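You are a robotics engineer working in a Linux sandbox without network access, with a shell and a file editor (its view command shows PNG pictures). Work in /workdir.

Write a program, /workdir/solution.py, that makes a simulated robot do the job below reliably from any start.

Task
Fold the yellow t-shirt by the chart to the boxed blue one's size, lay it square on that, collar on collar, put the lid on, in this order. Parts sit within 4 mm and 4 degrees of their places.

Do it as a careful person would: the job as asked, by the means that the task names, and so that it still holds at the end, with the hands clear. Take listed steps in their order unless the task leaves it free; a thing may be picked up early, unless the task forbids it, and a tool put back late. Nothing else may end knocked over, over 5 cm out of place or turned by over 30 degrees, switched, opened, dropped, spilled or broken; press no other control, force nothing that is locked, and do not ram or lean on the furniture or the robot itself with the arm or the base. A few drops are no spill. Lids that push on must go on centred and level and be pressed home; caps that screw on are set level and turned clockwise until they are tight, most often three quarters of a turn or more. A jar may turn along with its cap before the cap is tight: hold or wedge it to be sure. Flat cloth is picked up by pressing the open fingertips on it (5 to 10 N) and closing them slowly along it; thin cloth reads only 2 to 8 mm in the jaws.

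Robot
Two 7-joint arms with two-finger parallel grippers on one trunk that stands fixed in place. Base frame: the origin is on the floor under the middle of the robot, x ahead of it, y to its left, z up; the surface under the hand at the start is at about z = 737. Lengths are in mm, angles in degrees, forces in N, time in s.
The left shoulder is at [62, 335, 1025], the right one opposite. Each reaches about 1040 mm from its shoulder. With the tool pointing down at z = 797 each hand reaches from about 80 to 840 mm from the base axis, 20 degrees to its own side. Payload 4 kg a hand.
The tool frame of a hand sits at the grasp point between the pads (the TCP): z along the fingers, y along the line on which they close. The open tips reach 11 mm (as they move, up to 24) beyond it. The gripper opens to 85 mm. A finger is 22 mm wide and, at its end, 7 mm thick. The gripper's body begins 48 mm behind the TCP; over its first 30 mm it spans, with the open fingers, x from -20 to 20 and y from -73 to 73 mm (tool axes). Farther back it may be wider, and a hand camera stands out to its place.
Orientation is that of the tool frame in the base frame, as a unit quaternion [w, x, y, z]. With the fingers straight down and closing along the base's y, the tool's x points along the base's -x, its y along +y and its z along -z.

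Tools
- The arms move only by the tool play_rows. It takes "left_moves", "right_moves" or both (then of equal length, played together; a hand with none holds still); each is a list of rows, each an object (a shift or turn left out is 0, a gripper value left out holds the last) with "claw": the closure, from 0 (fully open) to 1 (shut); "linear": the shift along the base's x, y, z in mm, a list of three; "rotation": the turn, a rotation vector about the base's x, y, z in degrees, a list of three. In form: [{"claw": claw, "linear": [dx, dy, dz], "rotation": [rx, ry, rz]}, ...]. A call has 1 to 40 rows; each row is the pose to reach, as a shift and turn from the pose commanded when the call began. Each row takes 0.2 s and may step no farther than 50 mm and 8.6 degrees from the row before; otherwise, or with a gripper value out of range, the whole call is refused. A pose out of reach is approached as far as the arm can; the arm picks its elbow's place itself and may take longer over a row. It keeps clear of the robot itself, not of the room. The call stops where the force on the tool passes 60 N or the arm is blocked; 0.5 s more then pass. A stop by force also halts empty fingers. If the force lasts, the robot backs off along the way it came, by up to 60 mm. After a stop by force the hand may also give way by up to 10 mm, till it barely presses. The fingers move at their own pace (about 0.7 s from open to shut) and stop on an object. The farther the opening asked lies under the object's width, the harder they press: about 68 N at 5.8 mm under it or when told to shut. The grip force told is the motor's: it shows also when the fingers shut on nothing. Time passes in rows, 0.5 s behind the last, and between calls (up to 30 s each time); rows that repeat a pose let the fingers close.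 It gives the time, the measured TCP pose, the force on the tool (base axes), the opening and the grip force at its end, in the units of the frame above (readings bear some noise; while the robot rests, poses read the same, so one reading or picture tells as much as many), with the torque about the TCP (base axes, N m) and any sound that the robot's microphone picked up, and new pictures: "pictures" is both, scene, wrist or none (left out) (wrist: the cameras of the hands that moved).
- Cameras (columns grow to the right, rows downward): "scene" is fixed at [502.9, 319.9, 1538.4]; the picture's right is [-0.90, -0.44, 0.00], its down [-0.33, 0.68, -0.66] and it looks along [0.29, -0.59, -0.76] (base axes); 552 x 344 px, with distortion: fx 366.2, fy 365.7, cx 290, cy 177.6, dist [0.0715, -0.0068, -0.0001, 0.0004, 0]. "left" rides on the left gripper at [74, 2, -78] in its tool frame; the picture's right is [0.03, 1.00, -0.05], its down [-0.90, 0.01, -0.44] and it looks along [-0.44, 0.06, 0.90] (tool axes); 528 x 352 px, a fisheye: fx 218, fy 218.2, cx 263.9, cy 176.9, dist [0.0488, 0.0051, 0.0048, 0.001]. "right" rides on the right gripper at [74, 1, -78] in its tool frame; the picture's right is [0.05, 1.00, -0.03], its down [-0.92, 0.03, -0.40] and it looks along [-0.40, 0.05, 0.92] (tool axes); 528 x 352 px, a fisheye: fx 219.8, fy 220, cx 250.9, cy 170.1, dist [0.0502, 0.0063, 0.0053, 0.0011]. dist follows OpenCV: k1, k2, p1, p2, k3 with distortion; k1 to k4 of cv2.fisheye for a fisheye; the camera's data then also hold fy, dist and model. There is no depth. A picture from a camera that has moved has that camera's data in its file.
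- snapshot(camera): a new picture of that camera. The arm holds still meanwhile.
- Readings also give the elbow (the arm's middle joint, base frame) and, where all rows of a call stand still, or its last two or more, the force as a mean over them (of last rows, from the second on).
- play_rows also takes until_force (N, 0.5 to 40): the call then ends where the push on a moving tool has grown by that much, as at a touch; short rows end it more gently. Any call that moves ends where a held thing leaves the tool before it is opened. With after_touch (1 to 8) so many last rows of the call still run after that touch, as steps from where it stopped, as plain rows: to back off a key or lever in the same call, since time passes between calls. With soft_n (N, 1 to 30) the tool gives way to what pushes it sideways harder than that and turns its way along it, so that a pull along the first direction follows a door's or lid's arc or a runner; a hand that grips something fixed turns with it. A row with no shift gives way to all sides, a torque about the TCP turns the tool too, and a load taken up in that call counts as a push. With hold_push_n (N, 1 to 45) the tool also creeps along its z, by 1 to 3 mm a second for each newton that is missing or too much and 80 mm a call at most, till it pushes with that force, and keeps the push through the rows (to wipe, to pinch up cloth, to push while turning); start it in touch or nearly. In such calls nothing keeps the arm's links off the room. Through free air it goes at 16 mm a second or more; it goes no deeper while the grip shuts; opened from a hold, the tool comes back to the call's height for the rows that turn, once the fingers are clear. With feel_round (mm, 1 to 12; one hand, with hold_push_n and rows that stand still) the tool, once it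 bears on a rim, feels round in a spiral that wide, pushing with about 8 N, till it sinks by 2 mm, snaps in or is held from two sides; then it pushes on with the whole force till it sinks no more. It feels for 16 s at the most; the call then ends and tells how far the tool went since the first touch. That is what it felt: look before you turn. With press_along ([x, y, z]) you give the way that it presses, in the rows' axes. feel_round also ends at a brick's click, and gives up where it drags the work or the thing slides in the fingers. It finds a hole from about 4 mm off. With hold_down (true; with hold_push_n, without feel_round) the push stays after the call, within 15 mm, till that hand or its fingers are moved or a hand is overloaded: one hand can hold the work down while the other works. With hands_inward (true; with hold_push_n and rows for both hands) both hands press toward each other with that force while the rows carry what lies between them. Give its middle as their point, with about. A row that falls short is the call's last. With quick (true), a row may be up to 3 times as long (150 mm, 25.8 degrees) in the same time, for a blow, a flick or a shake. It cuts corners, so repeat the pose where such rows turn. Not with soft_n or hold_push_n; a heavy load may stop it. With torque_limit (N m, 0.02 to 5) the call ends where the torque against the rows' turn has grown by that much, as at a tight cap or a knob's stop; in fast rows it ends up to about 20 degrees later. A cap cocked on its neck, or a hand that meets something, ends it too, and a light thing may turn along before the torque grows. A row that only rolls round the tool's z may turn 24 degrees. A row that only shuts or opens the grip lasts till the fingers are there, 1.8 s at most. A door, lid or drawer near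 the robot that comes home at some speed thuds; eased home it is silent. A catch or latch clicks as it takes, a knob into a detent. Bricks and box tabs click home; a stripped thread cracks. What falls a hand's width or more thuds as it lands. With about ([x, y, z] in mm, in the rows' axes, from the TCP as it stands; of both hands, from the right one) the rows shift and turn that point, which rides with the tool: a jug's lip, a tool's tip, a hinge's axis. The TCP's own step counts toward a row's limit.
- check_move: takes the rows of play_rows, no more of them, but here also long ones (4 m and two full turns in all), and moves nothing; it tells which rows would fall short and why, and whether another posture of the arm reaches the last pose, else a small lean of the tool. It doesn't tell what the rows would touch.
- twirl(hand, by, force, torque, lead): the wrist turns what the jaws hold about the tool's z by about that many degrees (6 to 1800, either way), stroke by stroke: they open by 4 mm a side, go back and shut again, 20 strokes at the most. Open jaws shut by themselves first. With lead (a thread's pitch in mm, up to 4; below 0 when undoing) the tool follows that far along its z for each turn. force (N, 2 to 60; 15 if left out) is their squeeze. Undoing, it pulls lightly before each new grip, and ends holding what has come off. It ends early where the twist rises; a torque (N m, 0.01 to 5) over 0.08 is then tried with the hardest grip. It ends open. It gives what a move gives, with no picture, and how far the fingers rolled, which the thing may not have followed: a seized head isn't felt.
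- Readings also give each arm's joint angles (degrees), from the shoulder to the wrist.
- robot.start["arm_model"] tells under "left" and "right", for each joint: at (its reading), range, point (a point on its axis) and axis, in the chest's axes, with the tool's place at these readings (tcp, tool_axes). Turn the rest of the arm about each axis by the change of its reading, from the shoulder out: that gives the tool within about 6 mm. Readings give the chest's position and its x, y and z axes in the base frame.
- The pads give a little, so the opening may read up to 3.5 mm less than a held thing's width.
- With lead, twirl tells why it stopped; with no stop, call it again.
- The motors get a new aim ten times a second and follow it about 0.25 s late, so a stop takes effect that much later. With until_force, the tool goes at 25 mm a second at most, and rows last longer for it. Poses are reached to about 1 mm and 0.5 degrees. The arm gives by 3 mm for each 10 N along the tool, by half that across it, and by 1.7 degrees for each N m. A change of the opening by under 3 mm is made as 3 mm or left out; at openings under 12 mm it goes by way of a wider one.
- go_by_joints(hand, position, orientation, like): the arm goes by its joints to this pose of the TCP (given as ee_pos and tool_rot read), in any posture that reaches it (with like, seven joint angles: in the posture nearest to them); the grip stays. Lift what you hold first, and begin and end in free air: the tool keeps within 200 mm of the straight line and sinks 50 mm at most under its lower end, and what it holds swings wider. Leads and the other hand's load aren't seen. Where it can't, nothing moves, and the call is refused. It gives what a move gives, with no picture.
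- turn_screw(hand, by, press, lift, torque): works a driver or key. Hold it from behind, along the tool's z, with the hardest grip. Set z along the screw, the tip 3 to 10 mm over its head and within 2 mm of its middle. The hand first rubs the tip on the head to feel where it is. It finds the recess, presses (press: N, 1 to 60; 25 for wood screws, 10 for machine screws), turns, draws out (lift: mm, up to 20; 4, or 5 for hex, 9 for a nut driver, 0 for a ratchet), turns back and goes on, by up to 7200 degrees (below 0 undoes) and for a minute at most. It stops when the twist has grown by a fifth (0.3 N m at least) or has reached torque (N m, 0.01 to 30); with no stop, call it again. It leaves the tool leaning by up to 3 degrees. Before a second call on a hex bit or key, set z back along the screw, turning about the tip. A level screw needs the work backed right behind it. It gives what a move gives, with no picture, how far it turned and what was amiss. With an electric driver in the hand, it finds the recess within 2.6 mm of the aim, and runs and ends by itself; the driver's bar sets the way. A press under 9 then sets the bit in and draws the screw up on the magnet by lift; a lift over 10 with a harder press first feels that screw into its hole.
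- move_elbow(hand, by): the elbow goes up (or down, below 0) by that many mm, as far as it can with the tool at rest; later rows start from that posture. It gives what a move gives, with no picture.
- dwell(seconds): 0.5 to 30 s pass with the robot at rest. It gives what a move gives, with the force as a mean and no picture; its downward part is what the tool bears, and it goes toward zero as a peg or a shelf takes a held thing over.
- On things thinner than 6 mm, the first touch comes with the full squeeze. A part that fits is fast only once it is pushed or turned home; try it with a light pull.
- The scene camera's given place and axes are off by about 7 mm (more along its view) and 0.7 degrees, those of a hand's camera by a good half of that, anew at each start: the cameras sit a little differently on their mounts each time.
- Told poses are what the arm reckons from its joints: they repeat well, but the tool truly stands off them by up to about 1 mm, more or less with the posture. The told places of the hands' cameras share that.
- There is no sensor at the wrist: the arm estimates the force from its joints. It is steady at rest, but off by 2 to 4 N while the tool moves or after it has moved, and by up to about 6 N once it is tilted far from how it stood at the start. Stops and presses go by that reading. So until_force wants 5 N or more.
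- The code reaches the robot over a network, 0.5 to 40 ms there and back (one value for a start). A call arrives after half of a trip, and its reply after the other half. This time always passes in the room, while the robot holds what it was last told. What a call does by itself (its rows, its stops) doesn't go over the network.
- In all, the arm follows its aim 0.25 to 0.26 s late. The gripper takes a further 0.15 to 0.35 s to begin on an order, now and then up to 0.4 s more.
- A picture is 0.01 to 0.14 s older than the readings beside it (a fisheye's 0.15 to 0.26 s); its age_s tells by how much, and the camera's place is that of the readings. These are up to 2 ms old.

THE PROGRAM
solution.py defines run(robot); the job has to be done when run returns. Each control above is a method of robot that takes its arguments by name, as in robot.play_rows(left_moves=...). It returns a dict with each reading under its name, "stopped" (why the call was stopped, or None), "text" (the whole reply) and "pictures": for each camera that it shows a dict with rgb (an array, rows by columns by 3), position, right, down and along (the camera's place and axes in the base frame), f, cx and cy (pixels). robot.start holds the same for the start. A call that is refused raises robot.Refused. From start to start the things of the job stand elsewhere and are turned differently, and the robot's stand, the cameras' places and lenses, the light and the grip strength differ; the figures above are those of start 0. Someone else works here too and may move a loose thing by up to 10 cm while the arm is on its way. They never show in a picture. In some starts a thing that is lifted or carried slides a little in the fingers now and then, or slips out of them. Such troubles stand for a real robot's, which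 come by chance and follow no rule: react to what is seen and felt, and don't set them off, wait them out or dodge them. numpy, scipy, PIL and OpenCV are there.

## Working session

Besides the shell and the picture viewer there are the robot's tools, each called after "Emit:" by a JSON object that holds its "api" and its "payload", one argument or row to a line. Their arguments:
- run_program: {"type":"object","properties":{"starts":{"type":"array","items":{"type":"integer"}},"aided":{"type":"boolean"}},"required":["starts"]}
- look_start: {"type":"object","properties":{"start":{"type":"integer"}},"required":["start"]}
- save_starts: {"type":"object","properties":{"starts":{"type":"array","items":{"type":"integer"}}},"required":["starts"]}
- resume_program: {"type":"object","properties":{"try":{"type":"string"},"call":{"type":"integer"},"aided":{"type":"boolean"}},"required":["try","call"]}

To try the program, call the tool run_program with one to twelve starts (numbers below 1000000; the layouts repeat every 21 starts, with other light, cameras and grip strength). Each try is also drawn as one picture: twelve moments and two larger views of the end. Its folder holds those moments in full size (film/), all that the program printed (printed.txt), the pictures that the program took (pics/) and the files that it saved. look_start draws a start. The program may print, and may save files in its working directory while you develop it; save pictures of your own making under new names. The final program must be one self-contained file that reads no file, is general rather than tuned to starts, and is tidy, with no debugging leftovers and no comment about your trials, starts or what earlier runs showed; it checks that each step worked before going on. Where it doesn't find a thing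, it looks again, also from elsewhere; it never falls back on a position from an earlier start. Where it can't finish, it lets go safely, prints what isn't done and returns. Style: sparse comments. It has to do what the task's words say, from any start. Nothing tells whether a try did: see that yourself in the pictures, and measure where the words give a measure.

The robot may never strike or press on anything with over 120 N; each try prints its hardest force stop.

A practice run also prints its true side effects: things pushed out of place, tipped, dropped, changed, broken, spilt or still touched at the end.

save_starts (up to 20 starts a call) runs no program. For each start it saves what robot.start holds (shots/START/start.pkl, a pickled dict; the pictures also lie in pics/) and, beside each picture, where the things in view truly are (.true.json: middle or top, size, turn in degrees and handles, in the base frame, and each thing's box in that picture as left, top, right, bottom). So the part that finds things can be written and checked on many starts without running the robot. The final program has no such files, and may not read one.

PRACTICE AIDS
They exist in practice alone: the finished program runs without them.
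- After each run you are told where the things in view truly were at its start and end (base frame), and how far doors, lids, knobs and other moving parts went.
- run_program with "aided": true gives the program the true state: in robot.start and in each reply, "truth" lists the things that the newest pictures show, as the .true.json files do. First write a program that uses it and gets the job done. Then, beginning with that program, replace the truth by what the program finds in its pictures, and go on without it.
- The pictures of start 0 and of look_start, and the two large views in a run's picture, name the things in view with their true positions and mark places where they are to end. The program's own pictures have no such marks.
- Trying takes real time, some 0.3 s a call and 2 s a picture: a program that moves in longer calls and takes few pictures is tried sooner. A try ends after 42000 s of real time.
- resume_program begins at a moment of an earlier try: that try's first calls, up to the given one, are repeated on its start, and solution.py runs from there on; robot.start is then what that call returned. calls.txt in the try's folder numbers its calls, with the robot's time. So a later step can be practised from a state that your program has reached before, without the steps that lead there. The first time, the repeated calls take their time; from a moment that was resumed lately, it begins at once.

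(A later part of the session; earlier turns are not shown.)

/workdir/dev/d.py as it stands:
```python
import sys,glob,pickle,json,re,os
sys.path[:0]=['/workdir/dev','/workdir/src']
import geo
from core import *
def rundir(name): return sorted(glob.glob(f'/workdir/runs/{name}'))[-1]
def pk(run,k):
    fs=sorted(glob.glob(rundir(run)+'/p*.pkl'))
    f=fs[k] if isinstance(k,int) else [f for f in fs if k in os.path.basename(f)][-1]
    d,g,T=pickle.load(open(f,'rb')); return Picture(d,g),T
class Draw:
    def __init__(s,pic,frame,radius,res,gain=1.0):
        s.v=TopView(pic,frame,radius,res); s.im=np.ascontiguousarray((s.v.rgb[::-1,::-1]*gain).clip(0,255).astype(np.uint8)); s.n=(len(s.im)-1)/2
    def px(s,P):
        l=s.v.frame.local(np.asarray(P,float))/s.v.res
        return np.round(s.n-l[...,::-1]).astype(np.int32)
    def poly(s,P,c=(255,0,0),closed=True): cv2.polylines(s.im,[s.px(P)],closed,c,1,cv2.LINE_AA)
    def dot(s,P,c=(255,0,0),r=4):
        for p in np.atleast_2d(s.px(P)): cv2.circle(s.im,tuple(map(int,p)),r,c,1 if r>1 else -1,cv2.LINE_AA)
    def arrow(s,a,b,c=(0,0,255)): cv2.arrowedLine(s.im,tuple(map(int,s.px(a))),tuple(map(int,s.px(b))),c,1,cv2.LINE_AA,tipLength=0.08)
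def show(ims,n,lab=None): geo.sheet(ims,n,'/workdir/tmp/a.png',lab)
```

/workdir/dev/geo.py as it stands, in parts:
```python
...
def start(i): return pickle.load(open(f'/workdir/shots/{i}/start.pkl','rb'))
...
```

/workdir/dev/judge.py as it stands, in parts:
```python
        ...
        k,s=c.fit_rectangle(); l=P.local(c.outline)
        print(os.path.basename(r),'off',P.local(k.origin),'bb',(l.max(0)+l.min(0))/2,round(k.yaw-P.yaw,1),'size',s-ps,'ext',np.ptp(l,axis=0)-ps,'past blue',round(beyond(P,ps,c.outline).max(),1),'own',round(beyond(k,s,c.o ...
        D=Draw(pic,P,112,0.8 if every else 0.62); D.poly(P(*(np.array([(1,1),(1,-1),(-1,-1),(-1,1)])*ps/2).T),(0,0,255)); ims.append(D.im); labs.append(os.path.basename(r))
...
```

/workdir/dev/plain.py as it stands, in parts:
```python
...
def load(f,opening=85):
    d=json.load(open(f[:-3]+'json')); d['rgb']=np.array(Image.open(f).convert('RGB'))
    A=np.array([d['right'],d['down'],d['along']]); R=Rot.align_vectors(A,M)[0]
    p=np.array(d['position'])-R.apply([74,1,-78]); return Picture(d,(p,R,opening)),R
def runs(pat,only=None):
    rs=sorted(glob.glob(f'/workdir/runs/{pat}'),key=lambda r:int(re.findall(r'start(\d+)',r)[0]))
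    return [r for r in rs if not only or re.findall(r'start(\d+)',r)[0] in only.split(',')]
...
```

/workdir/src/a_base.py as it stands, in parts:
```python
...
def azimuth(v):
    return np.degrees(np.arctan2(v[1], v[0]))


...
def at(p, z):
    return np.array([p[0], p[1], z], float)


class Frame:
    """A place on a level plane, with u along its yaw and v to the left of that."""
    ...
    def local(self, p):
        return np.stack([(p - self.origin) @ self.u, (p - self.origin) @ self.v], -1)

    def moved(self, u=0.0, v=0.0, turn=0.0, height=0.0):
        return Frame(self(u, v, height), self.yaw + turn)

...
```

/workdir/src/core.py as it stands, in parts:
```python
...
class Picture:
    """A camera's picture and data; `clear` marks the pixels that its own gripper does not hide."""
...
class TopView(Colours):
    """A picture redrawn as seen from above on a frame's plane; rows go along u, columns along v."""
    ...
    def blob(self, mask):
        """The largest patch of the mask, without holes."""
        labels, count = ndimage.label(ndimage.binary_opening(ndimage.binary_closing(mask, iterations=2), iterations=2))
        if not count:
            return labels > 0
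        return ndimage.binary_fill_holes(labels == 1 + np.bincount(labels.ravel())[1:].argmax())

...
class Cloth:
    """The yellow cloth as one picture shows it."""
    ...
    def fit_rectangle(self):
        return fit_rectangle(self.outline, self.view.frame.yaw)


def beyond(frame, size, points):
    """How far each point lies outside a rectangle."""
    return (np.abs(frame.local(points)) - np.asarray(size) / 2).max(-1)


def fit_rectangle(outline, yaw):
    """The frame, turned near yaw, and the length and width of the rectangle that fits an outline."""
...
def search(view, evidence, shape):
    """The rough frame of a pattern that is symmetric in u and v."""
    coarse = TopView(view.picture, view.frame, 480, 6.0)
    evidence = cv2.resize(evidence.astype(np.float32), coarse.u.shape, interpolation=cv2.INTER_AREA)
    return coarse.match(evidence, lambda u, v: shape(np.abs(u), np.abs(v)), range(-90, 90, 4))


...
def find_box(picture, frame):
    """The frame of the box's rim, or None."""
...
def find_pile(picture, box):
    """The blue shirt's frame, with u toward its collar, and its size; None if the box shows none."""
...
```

View /workdir/tmp/a.png

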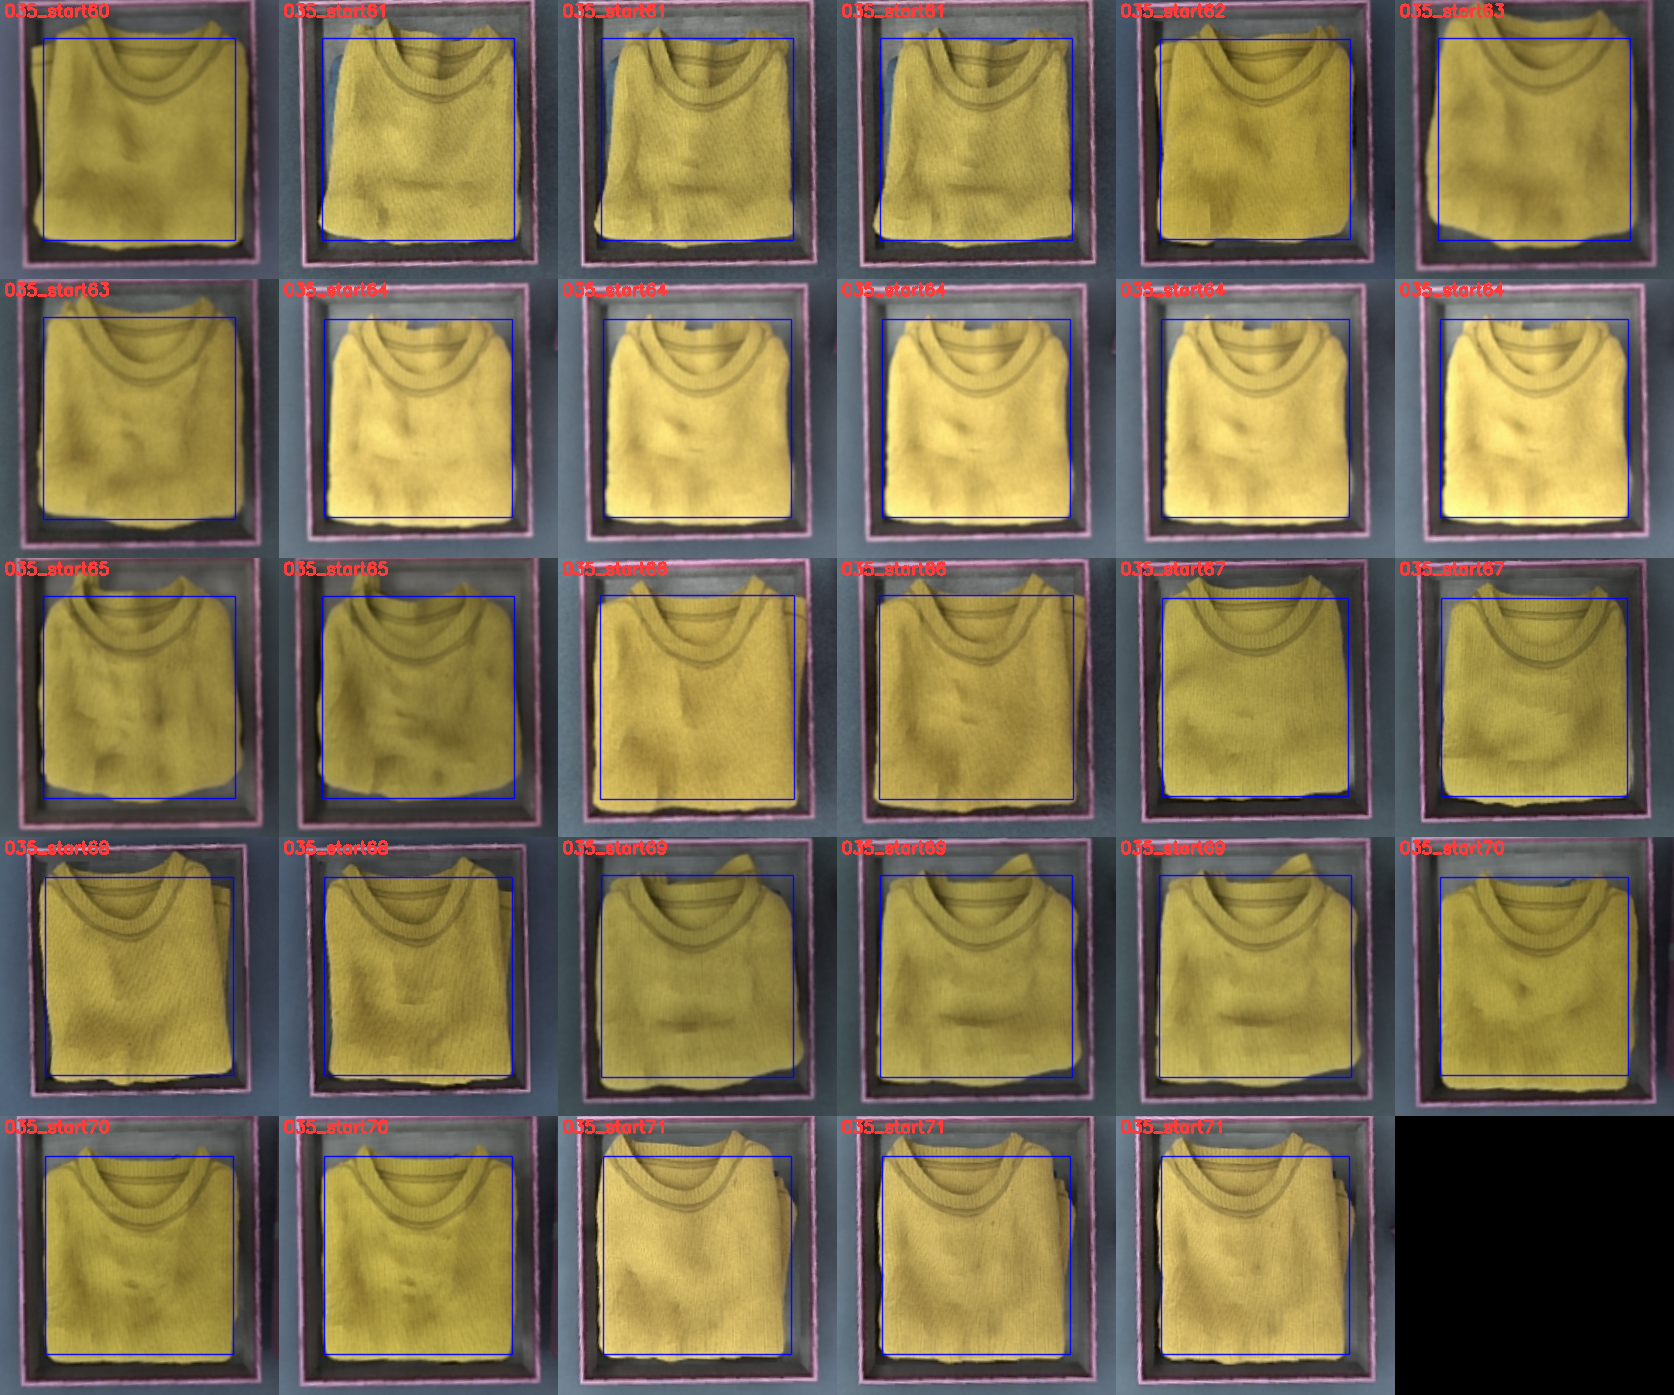

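```bash
cd /workdir/dev && python3 - <<'EOF'
from plain import *
pic,T=pk('027_start43',-1)
for k,v in T.items(): print(k,v)
EOF
cat > layers.py <<'EOF'
from plain import *
rows=[]
for r in runs(sys.argv[1]):
    log=open(r+'/log.txt').read()
    def T_after(tag,nth=0):
        m=list(re.finditer(tag,log))
        if not m: return None
        n=int(re.search(r'#(\d+) snap',log[m[nth].start():])[1]); d,g,T=pickle.load(open(glob.glob(f'{r}/p{n:03d}_*.pkl')[0],'rb')); return Picture(d,g),T
    out=[]
    for tag,h in (('>>> fold_hem',7),('>>> pick_up',16),('>>> square_up',46)):
        got=T_after(tag)
        if not got: out+=[np.nan]*5; continue
        pic,T=got; y=T['yellow']; tz=T['baby']['foot_top_z'][0] if 'baby' in T else y['centre'][2]-h*0.75
        c=Cloth(pic,Frame(at(y['centre'],tz+h),azimuth(np.array(y['neck'])-y['centre'])),250); f,s=c.fit_rectangle(); l=f.local(c.outline); f=f.moved(l[:,0].min())
        own=[v for k,v in y.items() if 'own' in k or 'corners' in k][-1]
        H=f.local(np.array(own[:2])); N=f.local(np.array(y['neck']))
        out+=[np.ptp(l[:,0]),H[0,0],H[1,0],N[0],H[:,1].mean()-N[1]]
    rows.append(out); print(os.path.basename(r).ljust(12),*[np.round(out[i:i+5]) for i in (0,5,10)])
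print(np.nanmean(rows,0)); print(np.nanstd(rows,0))
EOF
python3 layers.py '02[567]_*'
```

```text
yellow {'name': 'yellow baby t-shirt', 'centre': [582.0, -366.0, 779.0], 'corners': [[676.0, -303.0, 779.0], [529.0, -279.0, 791.0], [503.0, -427.0, 790.0], [657.0, -459.0, 785.0]], 'top_z': 804.0, 'own_corners': [[676.0, -338.0, 779.0], [655.0, -460.0, 776.0], [577.0, -331.0, 774.0], [579.0, -405.0, 767.0]], 'lies_open': 0.29, 'neck': [667.0, -388.0, 771.0]}
white {'name': 'white bow lid', 'centre': [595.0, -367.0, 796.0], 'size': [198.0, 222.0, 101.0], 'yaw': -100.0, 'tilt': 0, 'foot_top_z': [745.0, 846.0]}
folded {'name': 'folded blue baby t-shirt', 'centre': [591.0, -366.0, 757.0], 'corners': [[688.0, -321.0, 764.0], [513.0, -296.0, 762.0], [495.0, -405.0, 749.0], [641.0, -454.0, 767.0]], 'top_z': 768.0}
baby {'name': 'baby gift box', 'centre': [595.0, -366.0, 761.0], 'size': [200.0, 224.0, 40.0], 'yaw': -100.0, 'tilt': 0, 'foot_top_z': [742.0, 781.0]}
025_start0   [349.   7.   9. 337.  -2.] [173. 177. 171. 156.  20.] [175. 176. 174. 164. -33.]
025_start1   [345.   0.   7. 338.   5.] [168. 170. 170. 154.   8.] [171. 176. 168. 162.  -6.]
025_start2   [347.   6.  16. 337.  12.] [178. 184. 170. 160.  33.] [180. 181. 176. 165. -16.]
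026_start3   [359.  15.  13. 349. -11.] [178. 173. 176. 170.  -1.] [190. 168. 154. 177.  20.]
026_start4   [341.   5.   5. 335.   4.] [171. 172. 161. 164.   4.] [180. 178. 169. 170. -10.]
025_start4   [341.   2.  14. 334.  -2.] [173. 177. 166. 158.   9.] [173. 174. 163. 166.   4.]
026_start5   [344.   3.   2. 339.  -4.] [166. 166. 169. 154.  -5.] [177. 164. 165. 165.   1.]
026_start6   [346.   8.  11. 341.  -3.] [171. 172. 171. 163. -20.] [177. 172. 175. 166.  15.]
026_start7   [350.   7.  13. 341.  -4.] [173. 167. 173. 166.  21.] [188. 169. 170. 176.  -3.]
025_start8   [349.   3.   9. 342.   2.] [173. 173. 168. 167.  -6.] [180. 169. 164. 167.  -2.]
026_start9   [359.  10.   7. 347.   7.] [176. 175. 176. 167.   9.] [188. 171. 166. 178. -11.]
025_start10  [347.   7.   6. 340.   5.] [174. 179. 176. 159.   7.] [175. 174. 169. 165.   3.]
026_start11  [356.  17.   9. 346.  -6.] [174. 174. 176. 163.   8.] [188. 185. 177. 175.   2.]
025_start12  [352.   5.   8. 342.  -0.] [174. 177. 170. 161.  11.] [183. 176. 169. 172.  -7.]
025_start13  [352.   9.  11. 342.  -3.] [172. 168. 176. 157.  12.] [177. 174. 176. 167.   5.]
026_start14  [350.   5.  10. 342.  -1.] [174. 170. 169. 166.  17.] [180. 173. 165. 167.  -3.]
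025_start15  [343.   8.  16. 333.   5.] [174. 175. 158. 162.  23.] [176. 170. 144. 168. -18.]
026_start16  [349.   4.  14. 342.   3.] [174. 164. 164. 168.  21.] [183. 166. 151. 176.  -9.]
025_start17  [353.   7.   5. 343.  -7.] [175. 174. 180. 157.  -9.] [180. 176. 174. 166.  19.]
025_start18  [350.  13.  13. 344.  -2.] [170. 171. 170. 163.   2.] [176. 166. 171. 168. -20.]
026_start19  [348.   2.   9. 338.  -1.] [170. 171. 171. 161.  22.] [180. 170. 172. 171.  -6.]
025_start20  [342.   1.   4. 336.   3.] [176. 176. 179. 155.   9.] [178. 175. 183. 167.  -1.]
026_start23  [349.   3.  14. 339.  14.] [173. 174. 166. 156.  29.] [184. 187. 172. 162. -14.]
026_start25  [344.   6.   6. 338.   1.] [171. 168. 164. 163.  18.] [185. 177. 165. 176.  -8.]
027_start40  [352.   8.  11. 343.  -1.] [170. 172. 174. 156.  11.] [174. 171. 173. 162.  -0.]
027_start41  [342.   6.   6. 338.  -7.] [168. 169. 174. 156. -17.] [175. 169. 171. 168.  16.]
027_start42  [348.   3.   6. 339.   4.] [172. 169. 171. 157.  25.] [181. 173. 170. 169.   1.]
027_start43  [358.  24.  10. 347.   9.] [173. 168. 180. 164.   5.] [180. 167. 175. 168.  -8.]
027_start44  [351.   4.  14. 340.  10.] [177. 176. 169. 159.  23.] [175. 177. 167. 161. -22.]
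027_start45  [356.   9.  12. 344.  -4.] [174. 169. 173. 167.  12.] [188. 164. 168. 176.  -3.]
027_start46  [356.  17.  10. 344.   2.] [172. 171. 174. 160.  -8.] [189. 191. 177. 177.  16.]
027_start48  [347.   3.  13. 339.   4.] [174. 178. 170. 156.   5.] [177. 180. 174. 166.  -4.]
027_start51  [344.   1.   1. 337.  -0.] [168. 169. 172. 160.   3.] [179. 168. 168. 173. -12.]
027_start57  [344.   3.   8. 338.   6.] [166. 174. 172. 156.  -7.] [173. 177. 170. 165.  -2.]
027_start58  [349.   6.   8. 340.  -6.] [177. 177. 179. 154.  -4.] [174. 175. 171. 163.  10.]
027_start59  [350.   3.  11. 339.   9.] [170. 173. 173. 158.   8.] [177. 175. 165. 163.  -8.]
[348.9   6.7   9.5 340.3   1.1 172.6 172.6 171.4 160.5   8.3 179.6 173.7 169.  168.6  -3.2]
[ 4.9  5.1  3.8  3.6  5.7  3.   4.1  5.   4.4 12.3  5.1  5.9  7.3  5.  11.5]
```

```bash
cd /workdir/dev && python3 - <<'EOF'
from plain import *
ims=[]
for r in runs('027_*')[:6]:
    log=open(r+'/log.txt').read(); n=int(re.search(r'#(\d+) === find_pile',log)[1])
    d,g,T=pickle.load(open(f'{r}/p{n:03d}_right.pkl','rb')); pic=Picture(d,g); B=T['baby']
    b=find_box(pic,Frame(at(B['centre'],B['foot_top_z'][0]+41),B['yaw']+90)); P,ps=find_pile(pic,b)
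    print(ps,P.local(np.array(T['folded']['corners'])).round().tolist(),P.local(np.array(T['folded']['centre'])),T['folded']['top_z']-B['foot_top_z'][0])
    D=Draw(pic,P,125,0.45,1.3); D.poly(P(*(np.array([(1,1),(1,-1),(-1,-1),(-1,1)])*ps/2).T),(0,0,255)); D.dot(np.array(T['folded']['corners'])); ims.append(D.im)
show(ims,3)
EOF
```

```text
[159.2 151.8] [[91.0, 61.0], [-86.0, 55.0], [-85.0, -55.0], [68.0, -77.0]] [3.7 0.3] 26.0
[156.8 149.9] [[92.0, 60.0], [-86.0, 54.0], [-84.0, -55.0], [93.0, -52.0]] [ 3.2 -0.2] 27.0
[161.2 153.1] [[91.0, 59.0], [-86.0, 56.0], [-85.0, -55.0], [92.0, -53.0]] [ 2.8 -0.3] 26.0
[161.5 153. ] [[92.0, 59.0], [-85.0, 53.0], [-83.0, -56.0], [94.0, -53.0]] [ 4.3 -1.7] 26.0
[161.2 153.2] [[92.0, 59.0], [-86.0, 55.0], [-86.0, -55.0], [66.0, -79.0]] [ 3.2 -0.9] 27.0
[162.6 155.8] [[91.0, 60.0], [-86.0, 54.0], [-84.0, -56.0], [68.0, -79.0]] [ 2.9 -1. ] 26.0
```

View /workdir/tmp/a.png

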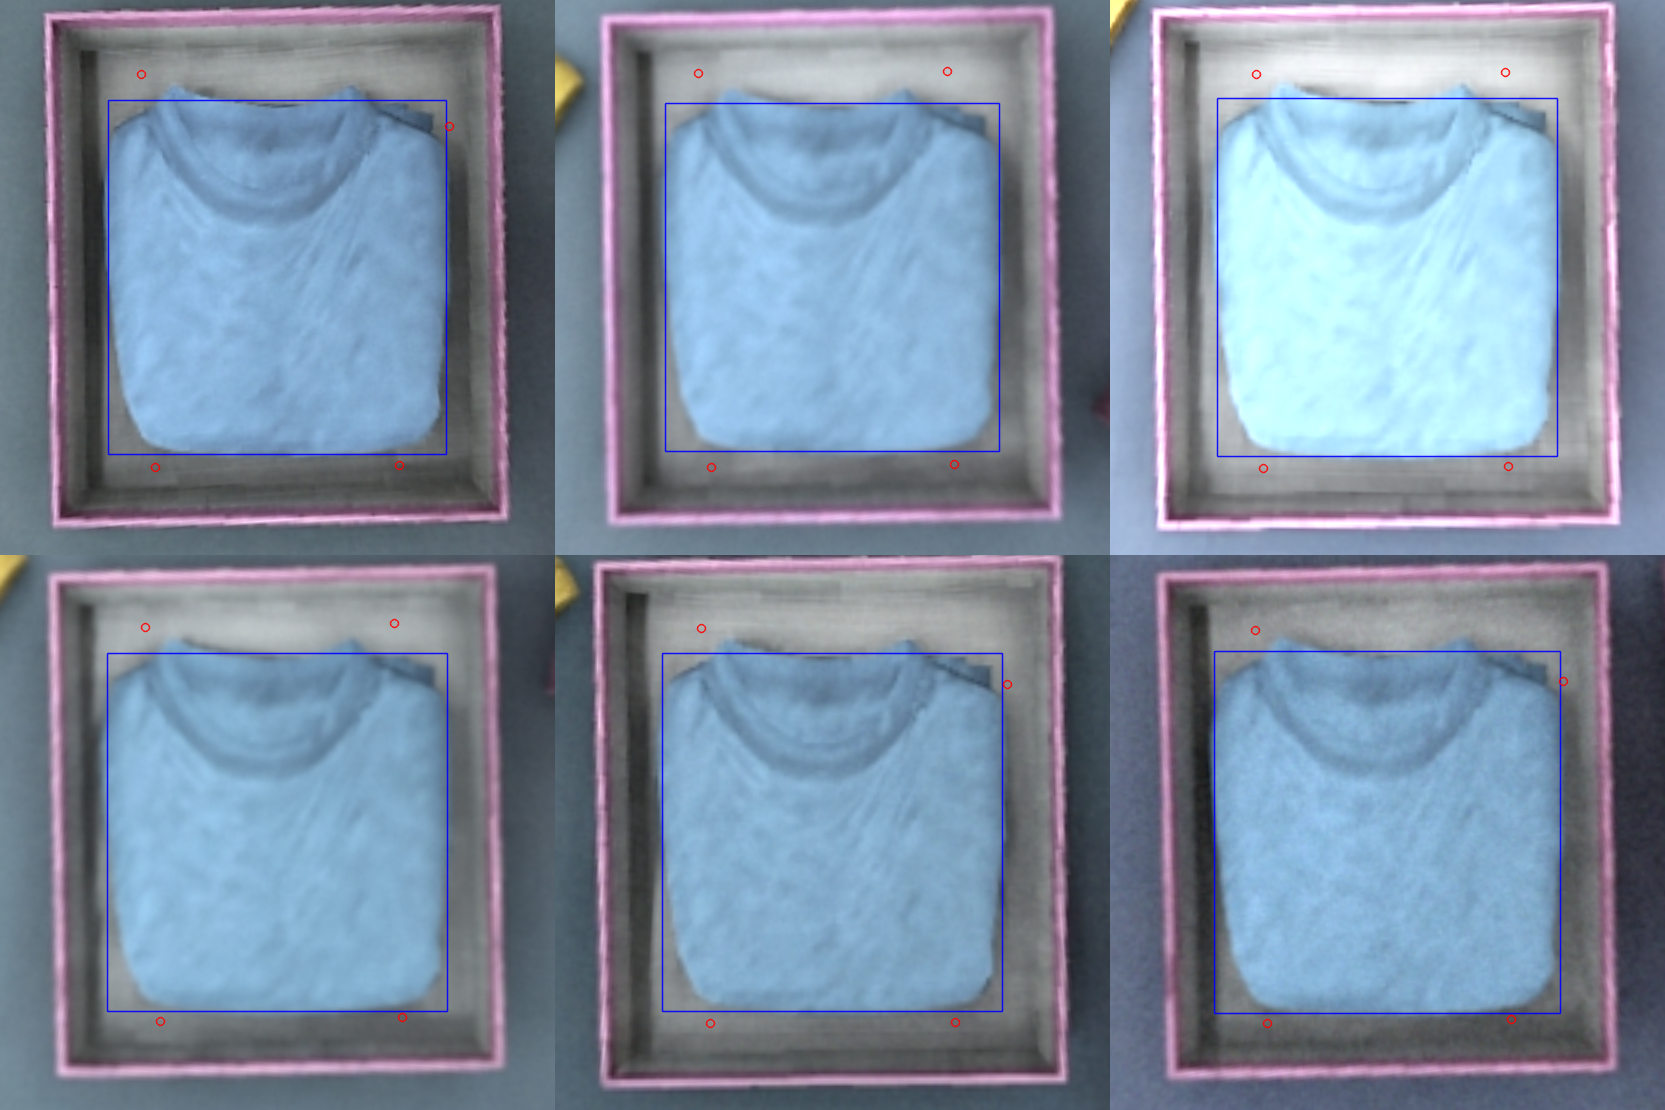

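```bash
cd /workdir && ls runs/035_start60/film shots | head -50; python3 -c "
from PIL import Image; import glob
for f in sorted(glob.glob('runs/035_start60/film/*'))[:3]: print(f,Image.open(f).size)"
```

```text
runs/035_start60/film:
00_0s.png
01_18s.png
02_29s.png
03_47s.png
04_64s.png
05_83s.png
06_94s.png
07_115s.png
08_144s.png
09_172s.png
10_199s.png
11_233s.png

shots:
0
1
10
11
12
13
14
15
16
17
18
19
2
20
21
22
23
24
25
26
27
28
29
3
30
31
32
33
34
35
36
37
38
39
4
runs/035_start60/film/00_0s.png (640, 400)
runs/035_start60/film/01_18s.png (640, 400)
runs/035_start60/film/02_29s.png (640, 400)
```

View /workdir/runs/035_start64/film.png

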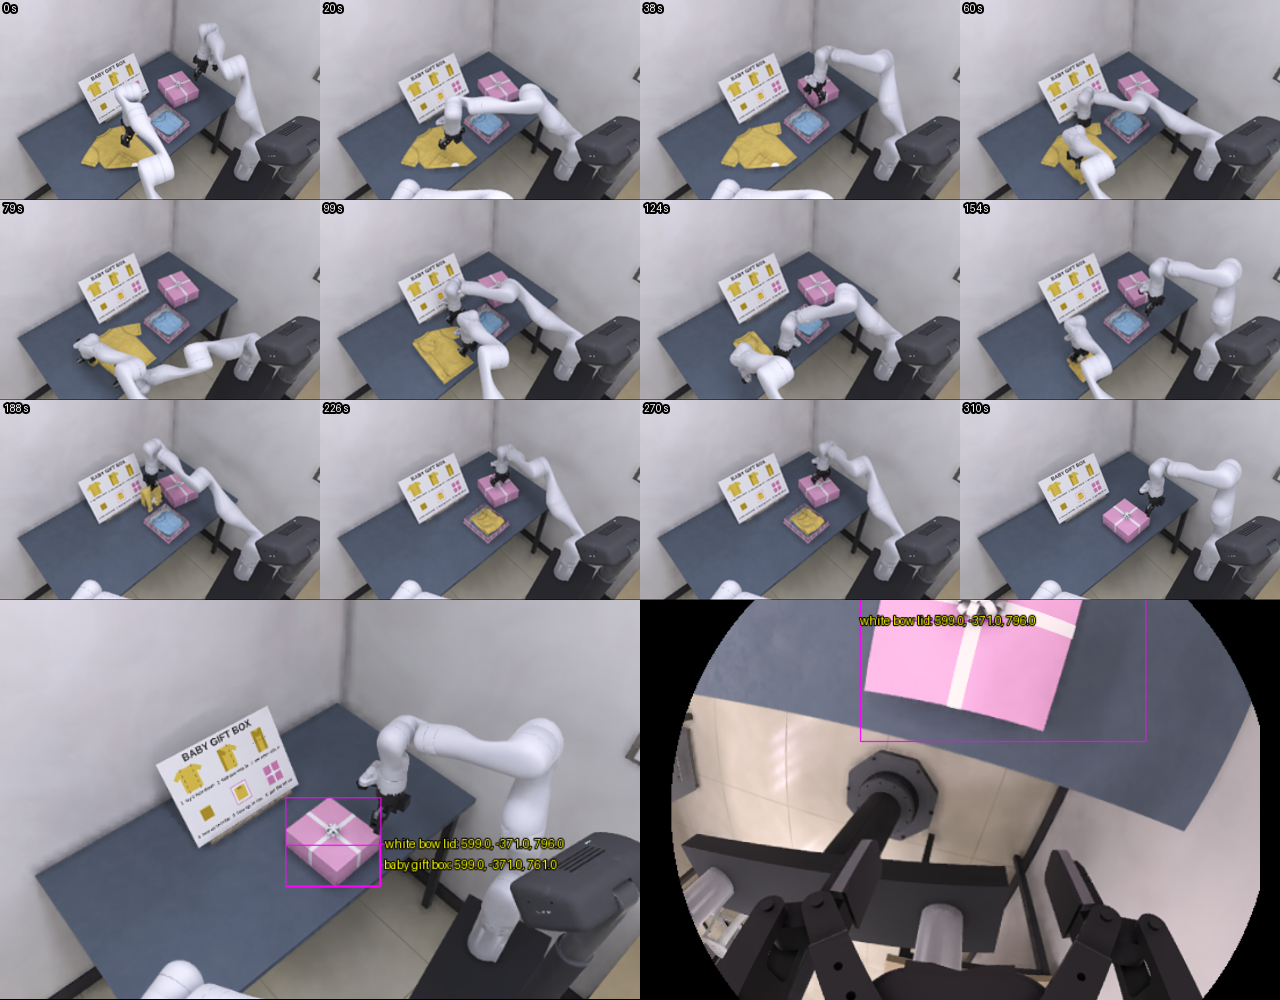

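```bash
cd /workdir/dev && python3 - <<'EOF'
from plain import *
ims=[];labs=[]
for r in runs('035_*'):
    im=np.array(Image.open(r+'/film.png').convert('RGB'))[600:,:640].astype(int)
    y=(np.minimum(im[...,0],im[...,1])-im[...,2]>50); y=ndimage.binary_opening(y,iterations=2)
    c=np.median(np.argwhere(y),0).astype(int)
    ims.append(np.array(Image.fromarray(im.astype(np.uint8)).crop((c[1]-85,c[0]-75,c[1]+105,c[0]+85)).resize((418,352),Image.LANCZOS))); labs.append(os.path.basename(r))
show(ims,4,labs)
EOF
```

```text
(no output)
```

View /workdir/tmp/a.png

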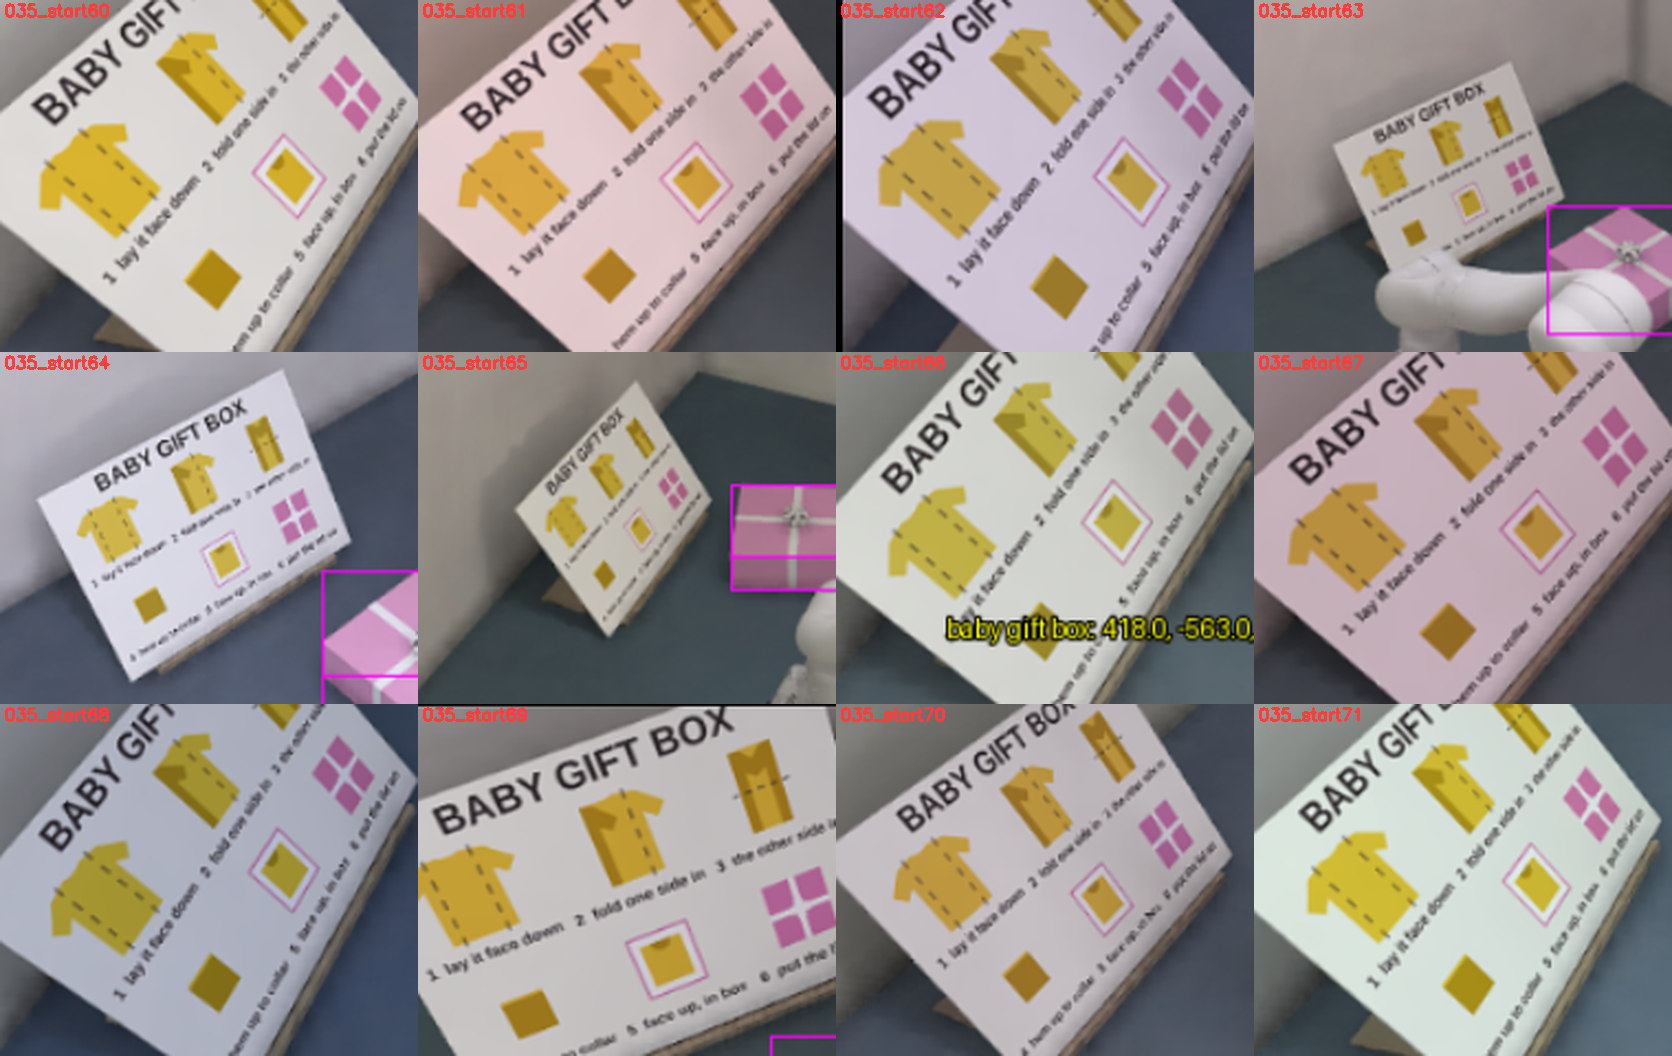

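```bash
cd /workdir/dev && cat >> plain.py <<'EOF'
def stick(c,f):
    """Stick-out past the rows / columns that are at least half filled: collar, fold, left, right; and the fill."""
    v=TopView(c.picture,f,125,1.0); m=v.blob(v.yellow); out=[]; box=[]
    for ax in (1,0):
        n=m.sum(ax); core=np.nonzero(n>0.5*np.percentile(n[n>0],80))[0]; al=np.nonzero(n)[0]
        out+=[al.max()-core.max(),core.min()-al.min()]; box.append(np.ptp(al)+1)
    return np.array(out),m.sum()/np.prod(box)
EOF
cat > layers2.py <<'EOF'
from plain import *
rows=[]
for r in runs(sys.argv[1]):
    log=open(r+'/log.txt').read(); m=re.search('>>> put_lid_on',log) or re.search('>>> square_up',log)
    n=int(re.search(r'#(\d+) snap',log[m.start():])[1]); d,g,T=pickle.load(open(glob.glob(f'{r}/p{n:03d}_*.pkl')[0],'rb')); pic=Picture(d,g)
    y=T['yellow']; tz=T['baby']['foot_top_z'][0]
    c=Cloth(pic,Frame(at(y['centre'],tz+46),azimuth(np.array(y['neck'])-y['centre'])),250); f,s=c.fit_rectangle()
    H=f.local(np.array(y['own_corners'][:2])); N=f.local(np.array(y['neck'])); st,fill=stick(c,f)
    rows.append((round(H[:,0].mean()-N[0]),os.path.basename(r),st,round(beyond(f,s,c.outline).max()),round(fill,2),'neck v',round(N[1]),'top',y['top_z']-tz))
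for x in sorted(rows): print(*x)
EOF
python3 layers2.py '02[567]_*'; sed -i "s/'own',round(beyond(k,s,c.outline).max(),1)/'own',round(beyond(k,s,c.outline).max(),1),stick(c,k)[0]/" judge.py; python3 judge.py '035_*' | sed 's/off.*own//'
```

```text
-17 026_start16 [9 2 4 7] 8 0.87 neck v 8 top 62.0
-17 026_start3 [14  1  4  3] 13 0.88 neck v -16 top 58.0
-10 025_start15 [9 3 1 5] 7 0.89 neck v 11 top 70.0
-10 027_start45 [11  1  3  1] 10 0.91 neck v -4 top 66.0
-9 026_start9 [12  4  2  6] 10 0.86 neck v 9 top 62.0
-8 026_start7 [12  4  2  2] 10 0.9 neck v 0 top 61.0
-5 027_start51 [9 2 4 7] 8 0.88 neck v -1 top 64.0
-3 025_start18 [11  2  3  6] 10 0.88 neck v 4 top 64.0
-2 026_start25 [12  3  2  3] 12 0.88 neck v 4 top 58.0
-1 026_start5 [13  1  2  5] 11 0.89 neck v 0 top 64.0
-1 027_start41 [11  3  5  2] 9 0.89 neck v -12 top 65.0
0 025_start8 [13  6  5  9] 11 0.83 neck v -2 top 68.0
1 025_start12 [11  5  3  1] 10 0.89 neck v -2 top 63.0
2 026_start14 [13  2  3  5] 11 0.88 neck v -5 top 67.0
2 026_start19 [9 6 3 4] 7 0.87 neck v -1 top 59.0
2 027_start42 [10  4  2  2] 8 0.89 neck v -3 top 62.0
2 027_start43 [10  5  5  3] 9 0.89 neck v 0 top 62.0
3 025_start10 [12  2  6  0] 10 0.89 neck v -4 top 68.0
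3 025_start4 [10  3  4  6] 7 0.87 neck v -2 top 64.0
3 026_start4 [13  8  5 11] 10 0.82 neck v 0 top 63.0
4 025_start13 [10  2  3  2] 8 0.91 neck v -1 top 64.0
5 025_start17 [12  4  7  4] 11 0.86 neck v -12 top 65.0
5 026_start6 [13  2  2  1] 11 0.9 neck v -11 top 61.0
7 026_start11 [12  5  3  4] 11 0.87 neck v 2 top 60.0
7 027_start59 [10  3  7  4] 9 0.87 neck v 6 top 63.0
8 027_start57 [9 6 4 2] 8 0.88 neck v 2 top 59.0
9 025_start1 [10  3  4  3] 7 0.89 neck v 3 top 62.0
10 025_start20 [9 7 5 7] 8 0.85 neck v 1 top 59.0
10 027_start40 [7 2 3 6] 6 0.88 neck v -7 top 59.0
10 027_start58 [7 3 3 4] 6 0.9 neck v -7 top 63.0
11 025_start0 [8 5 3 5] 7 0.89 neck v 5 top 63.0
11 027_start46 [12  4  5  3] 10 0.87 neck v -3 top 57.0
11 027_start48 [10  4  2  2] 9 0.9 neck v 1 top 66.0
14 027_start44 [13  3  4  2] 12 0.89 neck v 9 top 63.0
15 025_start2 [15  8  3  5] 12 0.83 neck v 17 top 64.0
19 026_start23 [19  4  2  2] 18 0.86 neck v 6 top 64.0
035_start60  10.8 [13  5  5  2] 
035_start61  14.6 [ 9  5 16  5] 
035_start62  7.1 [9 4 3 4] 
035_start63  9.4 [11  8  3  2] 
035_start64  3.4 [4 2 3 4] 
035_start65  17.6 [20  7  5  5] 
035_start66  14.5 [15  5  2  4] 
035_start67  7.7 [9 5 6 2] 
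035_start68  10.8 [13  4  4  5] 
035_start69  19.5 [22  4  2  4] 
035_start70  7.4 [11  2  2  2] 
035_start71  8.9 [11  4  3  8] 
```

```bash
cd /workdir/dev && grep -n ">>> fold_hem" -A42 ../runs/026_start23/log.txt | cut -c1-170
```

```text
163:#71 >>> fold_hem
164-#72 [325s t=115.4] travel:631 stop=None
165-       left [430.2 369.9 993.9] F [0.1, -0.5, 1.1] o 84.8 0.1 q [ -5  12   2 103  -1  65   7]
166-       right [ 623.2   88.1 1043.1] F [-1.3, 1.5, 0.7] o 85.2 0.1 q [ 32  48 -27  40  31  80 -55]
167-#74 snap {'camera': 'right'} [[[735.0, 114.0, 741.0], [[565.0, 201.0, 739.0], [548.0, 50.0, 738.0], [879.0, 24.0, 743.0], [890.0, 174.0, 746.0]], 764.0, [[553.0, 86.0
168-#74 === fit_rectangle -> (F([725.2 112.5 741. ], -4.2), ([338.5, 156.5]))
169-plan 50 1.45 {'left': [(-13, 0), (-16, -1), (-18, -11), (-20, 6)], 'right': [(-13, 0), (-17, 2), (-25, 10), (-38, -11)]}
170-#75 can True
171-#76 [331s t=121.3] come_down:667 stop=None
172-       left [569.2 180.9 815.6] F [-0.3, 2.0, 2.2] o 40.0 0.1 q [ 15  44  11  90 -28  50 -74]
173-       right [560.1  67.5 816.4] F [-0.8, 1.1, 1.3] o 40.0 0.0 q [  25   53  -16   71    3   49 -131]
174-#78 snap {'camera': 'left'} [[[735.0, 114.0, 741.0], [[565.0, 201.0, 739.0], [548.0, 50.0, 738.0], [879.0, 24.0, 743.0], [890.0, 174.0, 746.0]], 764.0, [[553.0, 86.0,
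175-#79 snap {'camera': 'right'} [[[735.0, 114.0, 741.0], [[565.0, 201.0, 739.0], [548.0, 50.0, 738.0], [879.0, 24.0, 743.0], [890.0, 174.0, 746.0]], 764.0, [[553.0, 86.0
176-#79 === has_moved -> False
177-#79 === has_moved -> False
178-#80 [349s t=125.4] come_down:671 stop=None
179-       left [570.7 181.3 760.8] F [-2.9, 1.1, 8.2] o 40.4 1.2 q [ 14  49   9  91 -30  43 -71]
180-       right [562.   67.6 760.9] F [-0.1, 0.5, 6.2] o 40.4 1.3 q [  25   58  -16   73    5   42 -131]
181-#81 [380s t=127.6] pinch:830 stop=None
182-       left [589.7 179.4 762.6] F [-3.5, 0.3, 11.9] o 2.8 66.2 q [ 14  50  10  87 -30  46 -72]
183-       right [580.1  67.  762.9] F [-2.2, -0.1, 7.4] o 4.0 21.3 q [  24   59  -16   68    4   46 -129]
184-#82 [433s t=131.2] turn_over:851 stop=None
185-       left [688.4 175.5 779.6] F [-0.3, 0.5, 1.7] o 2.8 65.8 q [  8  63   8  55 -30  69 -77]
186-       right [679.5  49.  780.5] F [0.6, 1.6, 0.2] o 4.0 20.9 q [   6   73  -34   50   -4   54 -110]
187-#83 [457s t=133.7] release:843 stop=None
188-       left [718.1 173.7 829.4] F [-0.4, 0.4, 0.9] o 30.0 0.1 q [  7  65   9  41 -29  80 -82]
189-       right [709.8  47.  830.8] F [2.3, 0.3, 1.0] o 30.0 0.1 q [   8   73  -33   37   -4   66 -112]
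190-#83 === fold_hem -> None
191-#83 >>> lay_in
192-#84 [459s t=135.8] withdraw:625 stop=None
193-       left [669.3 235.1 923.7] F [-0.5, -0.1, 1.7] o 30.0 0.0 q [  3  51  10  53 -27  83 -78]
194-       right [666.2 -27.9 924.5] F [-0.5, 2.2, 0.8] o 30.0 0.1 q [  -3   58  -36   55   -6   65 -111]
195-#85 [461s t=139.5] travel:631 stop=None
196-       left [430.2 370.2 994. ] F [-0.6, -0.4, 1.7] o 85.2 0.0 q [ -8  12  -2 103   0  65   6]
197-       right [ 693.4 -308.1  958.1] F [-1.6, 0.9, 0.2] o 85.2 0.1 q [-20  48 -47  63  34  70  -2]
198-#87 snap {'camera': 'right'} [[[624.0, 114.0, 746.0], [[708.0, 193.0, 746.0], [563.0, 196.0, 757.0], [553.0, 42.0, 741.0], [687.0, 23.0, 740.0]], 769.0, [[719.0, 78.0
199-#87 === find_box -> F([ 752.5 -284.9  775. ], 18.7)
200-#87 >>> pick_up
201-#88 [464s t=143.2] travel:631 stop=None
202-       left [430.5 369.7 994.1] F [-0.2, -0.2, 2.0] o 85.2 0.1 q [ -8  12  -2 103   1  65   6]
203-       right [564.2 120.8 940.9] F [-1.4, -1.0, 0.8] o 85.2 0.2 q [ 35  54 -32  46  35  80 -63]
204-#90 snap {'camera': 'right'} [[[624.0, 114.0, 746.0], [[708.0, 193.0, 746.0], [563.0, 196.0, 757.0], [553.0, 42.0, 741.0], [687.0, 23.0, 740.0]], 769.0, [[719.0, 78.0
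205-#90 === fit_rectangle -> (F([628.2 113.7 748. ], -3.0), ([161.7, 162.8]))
```

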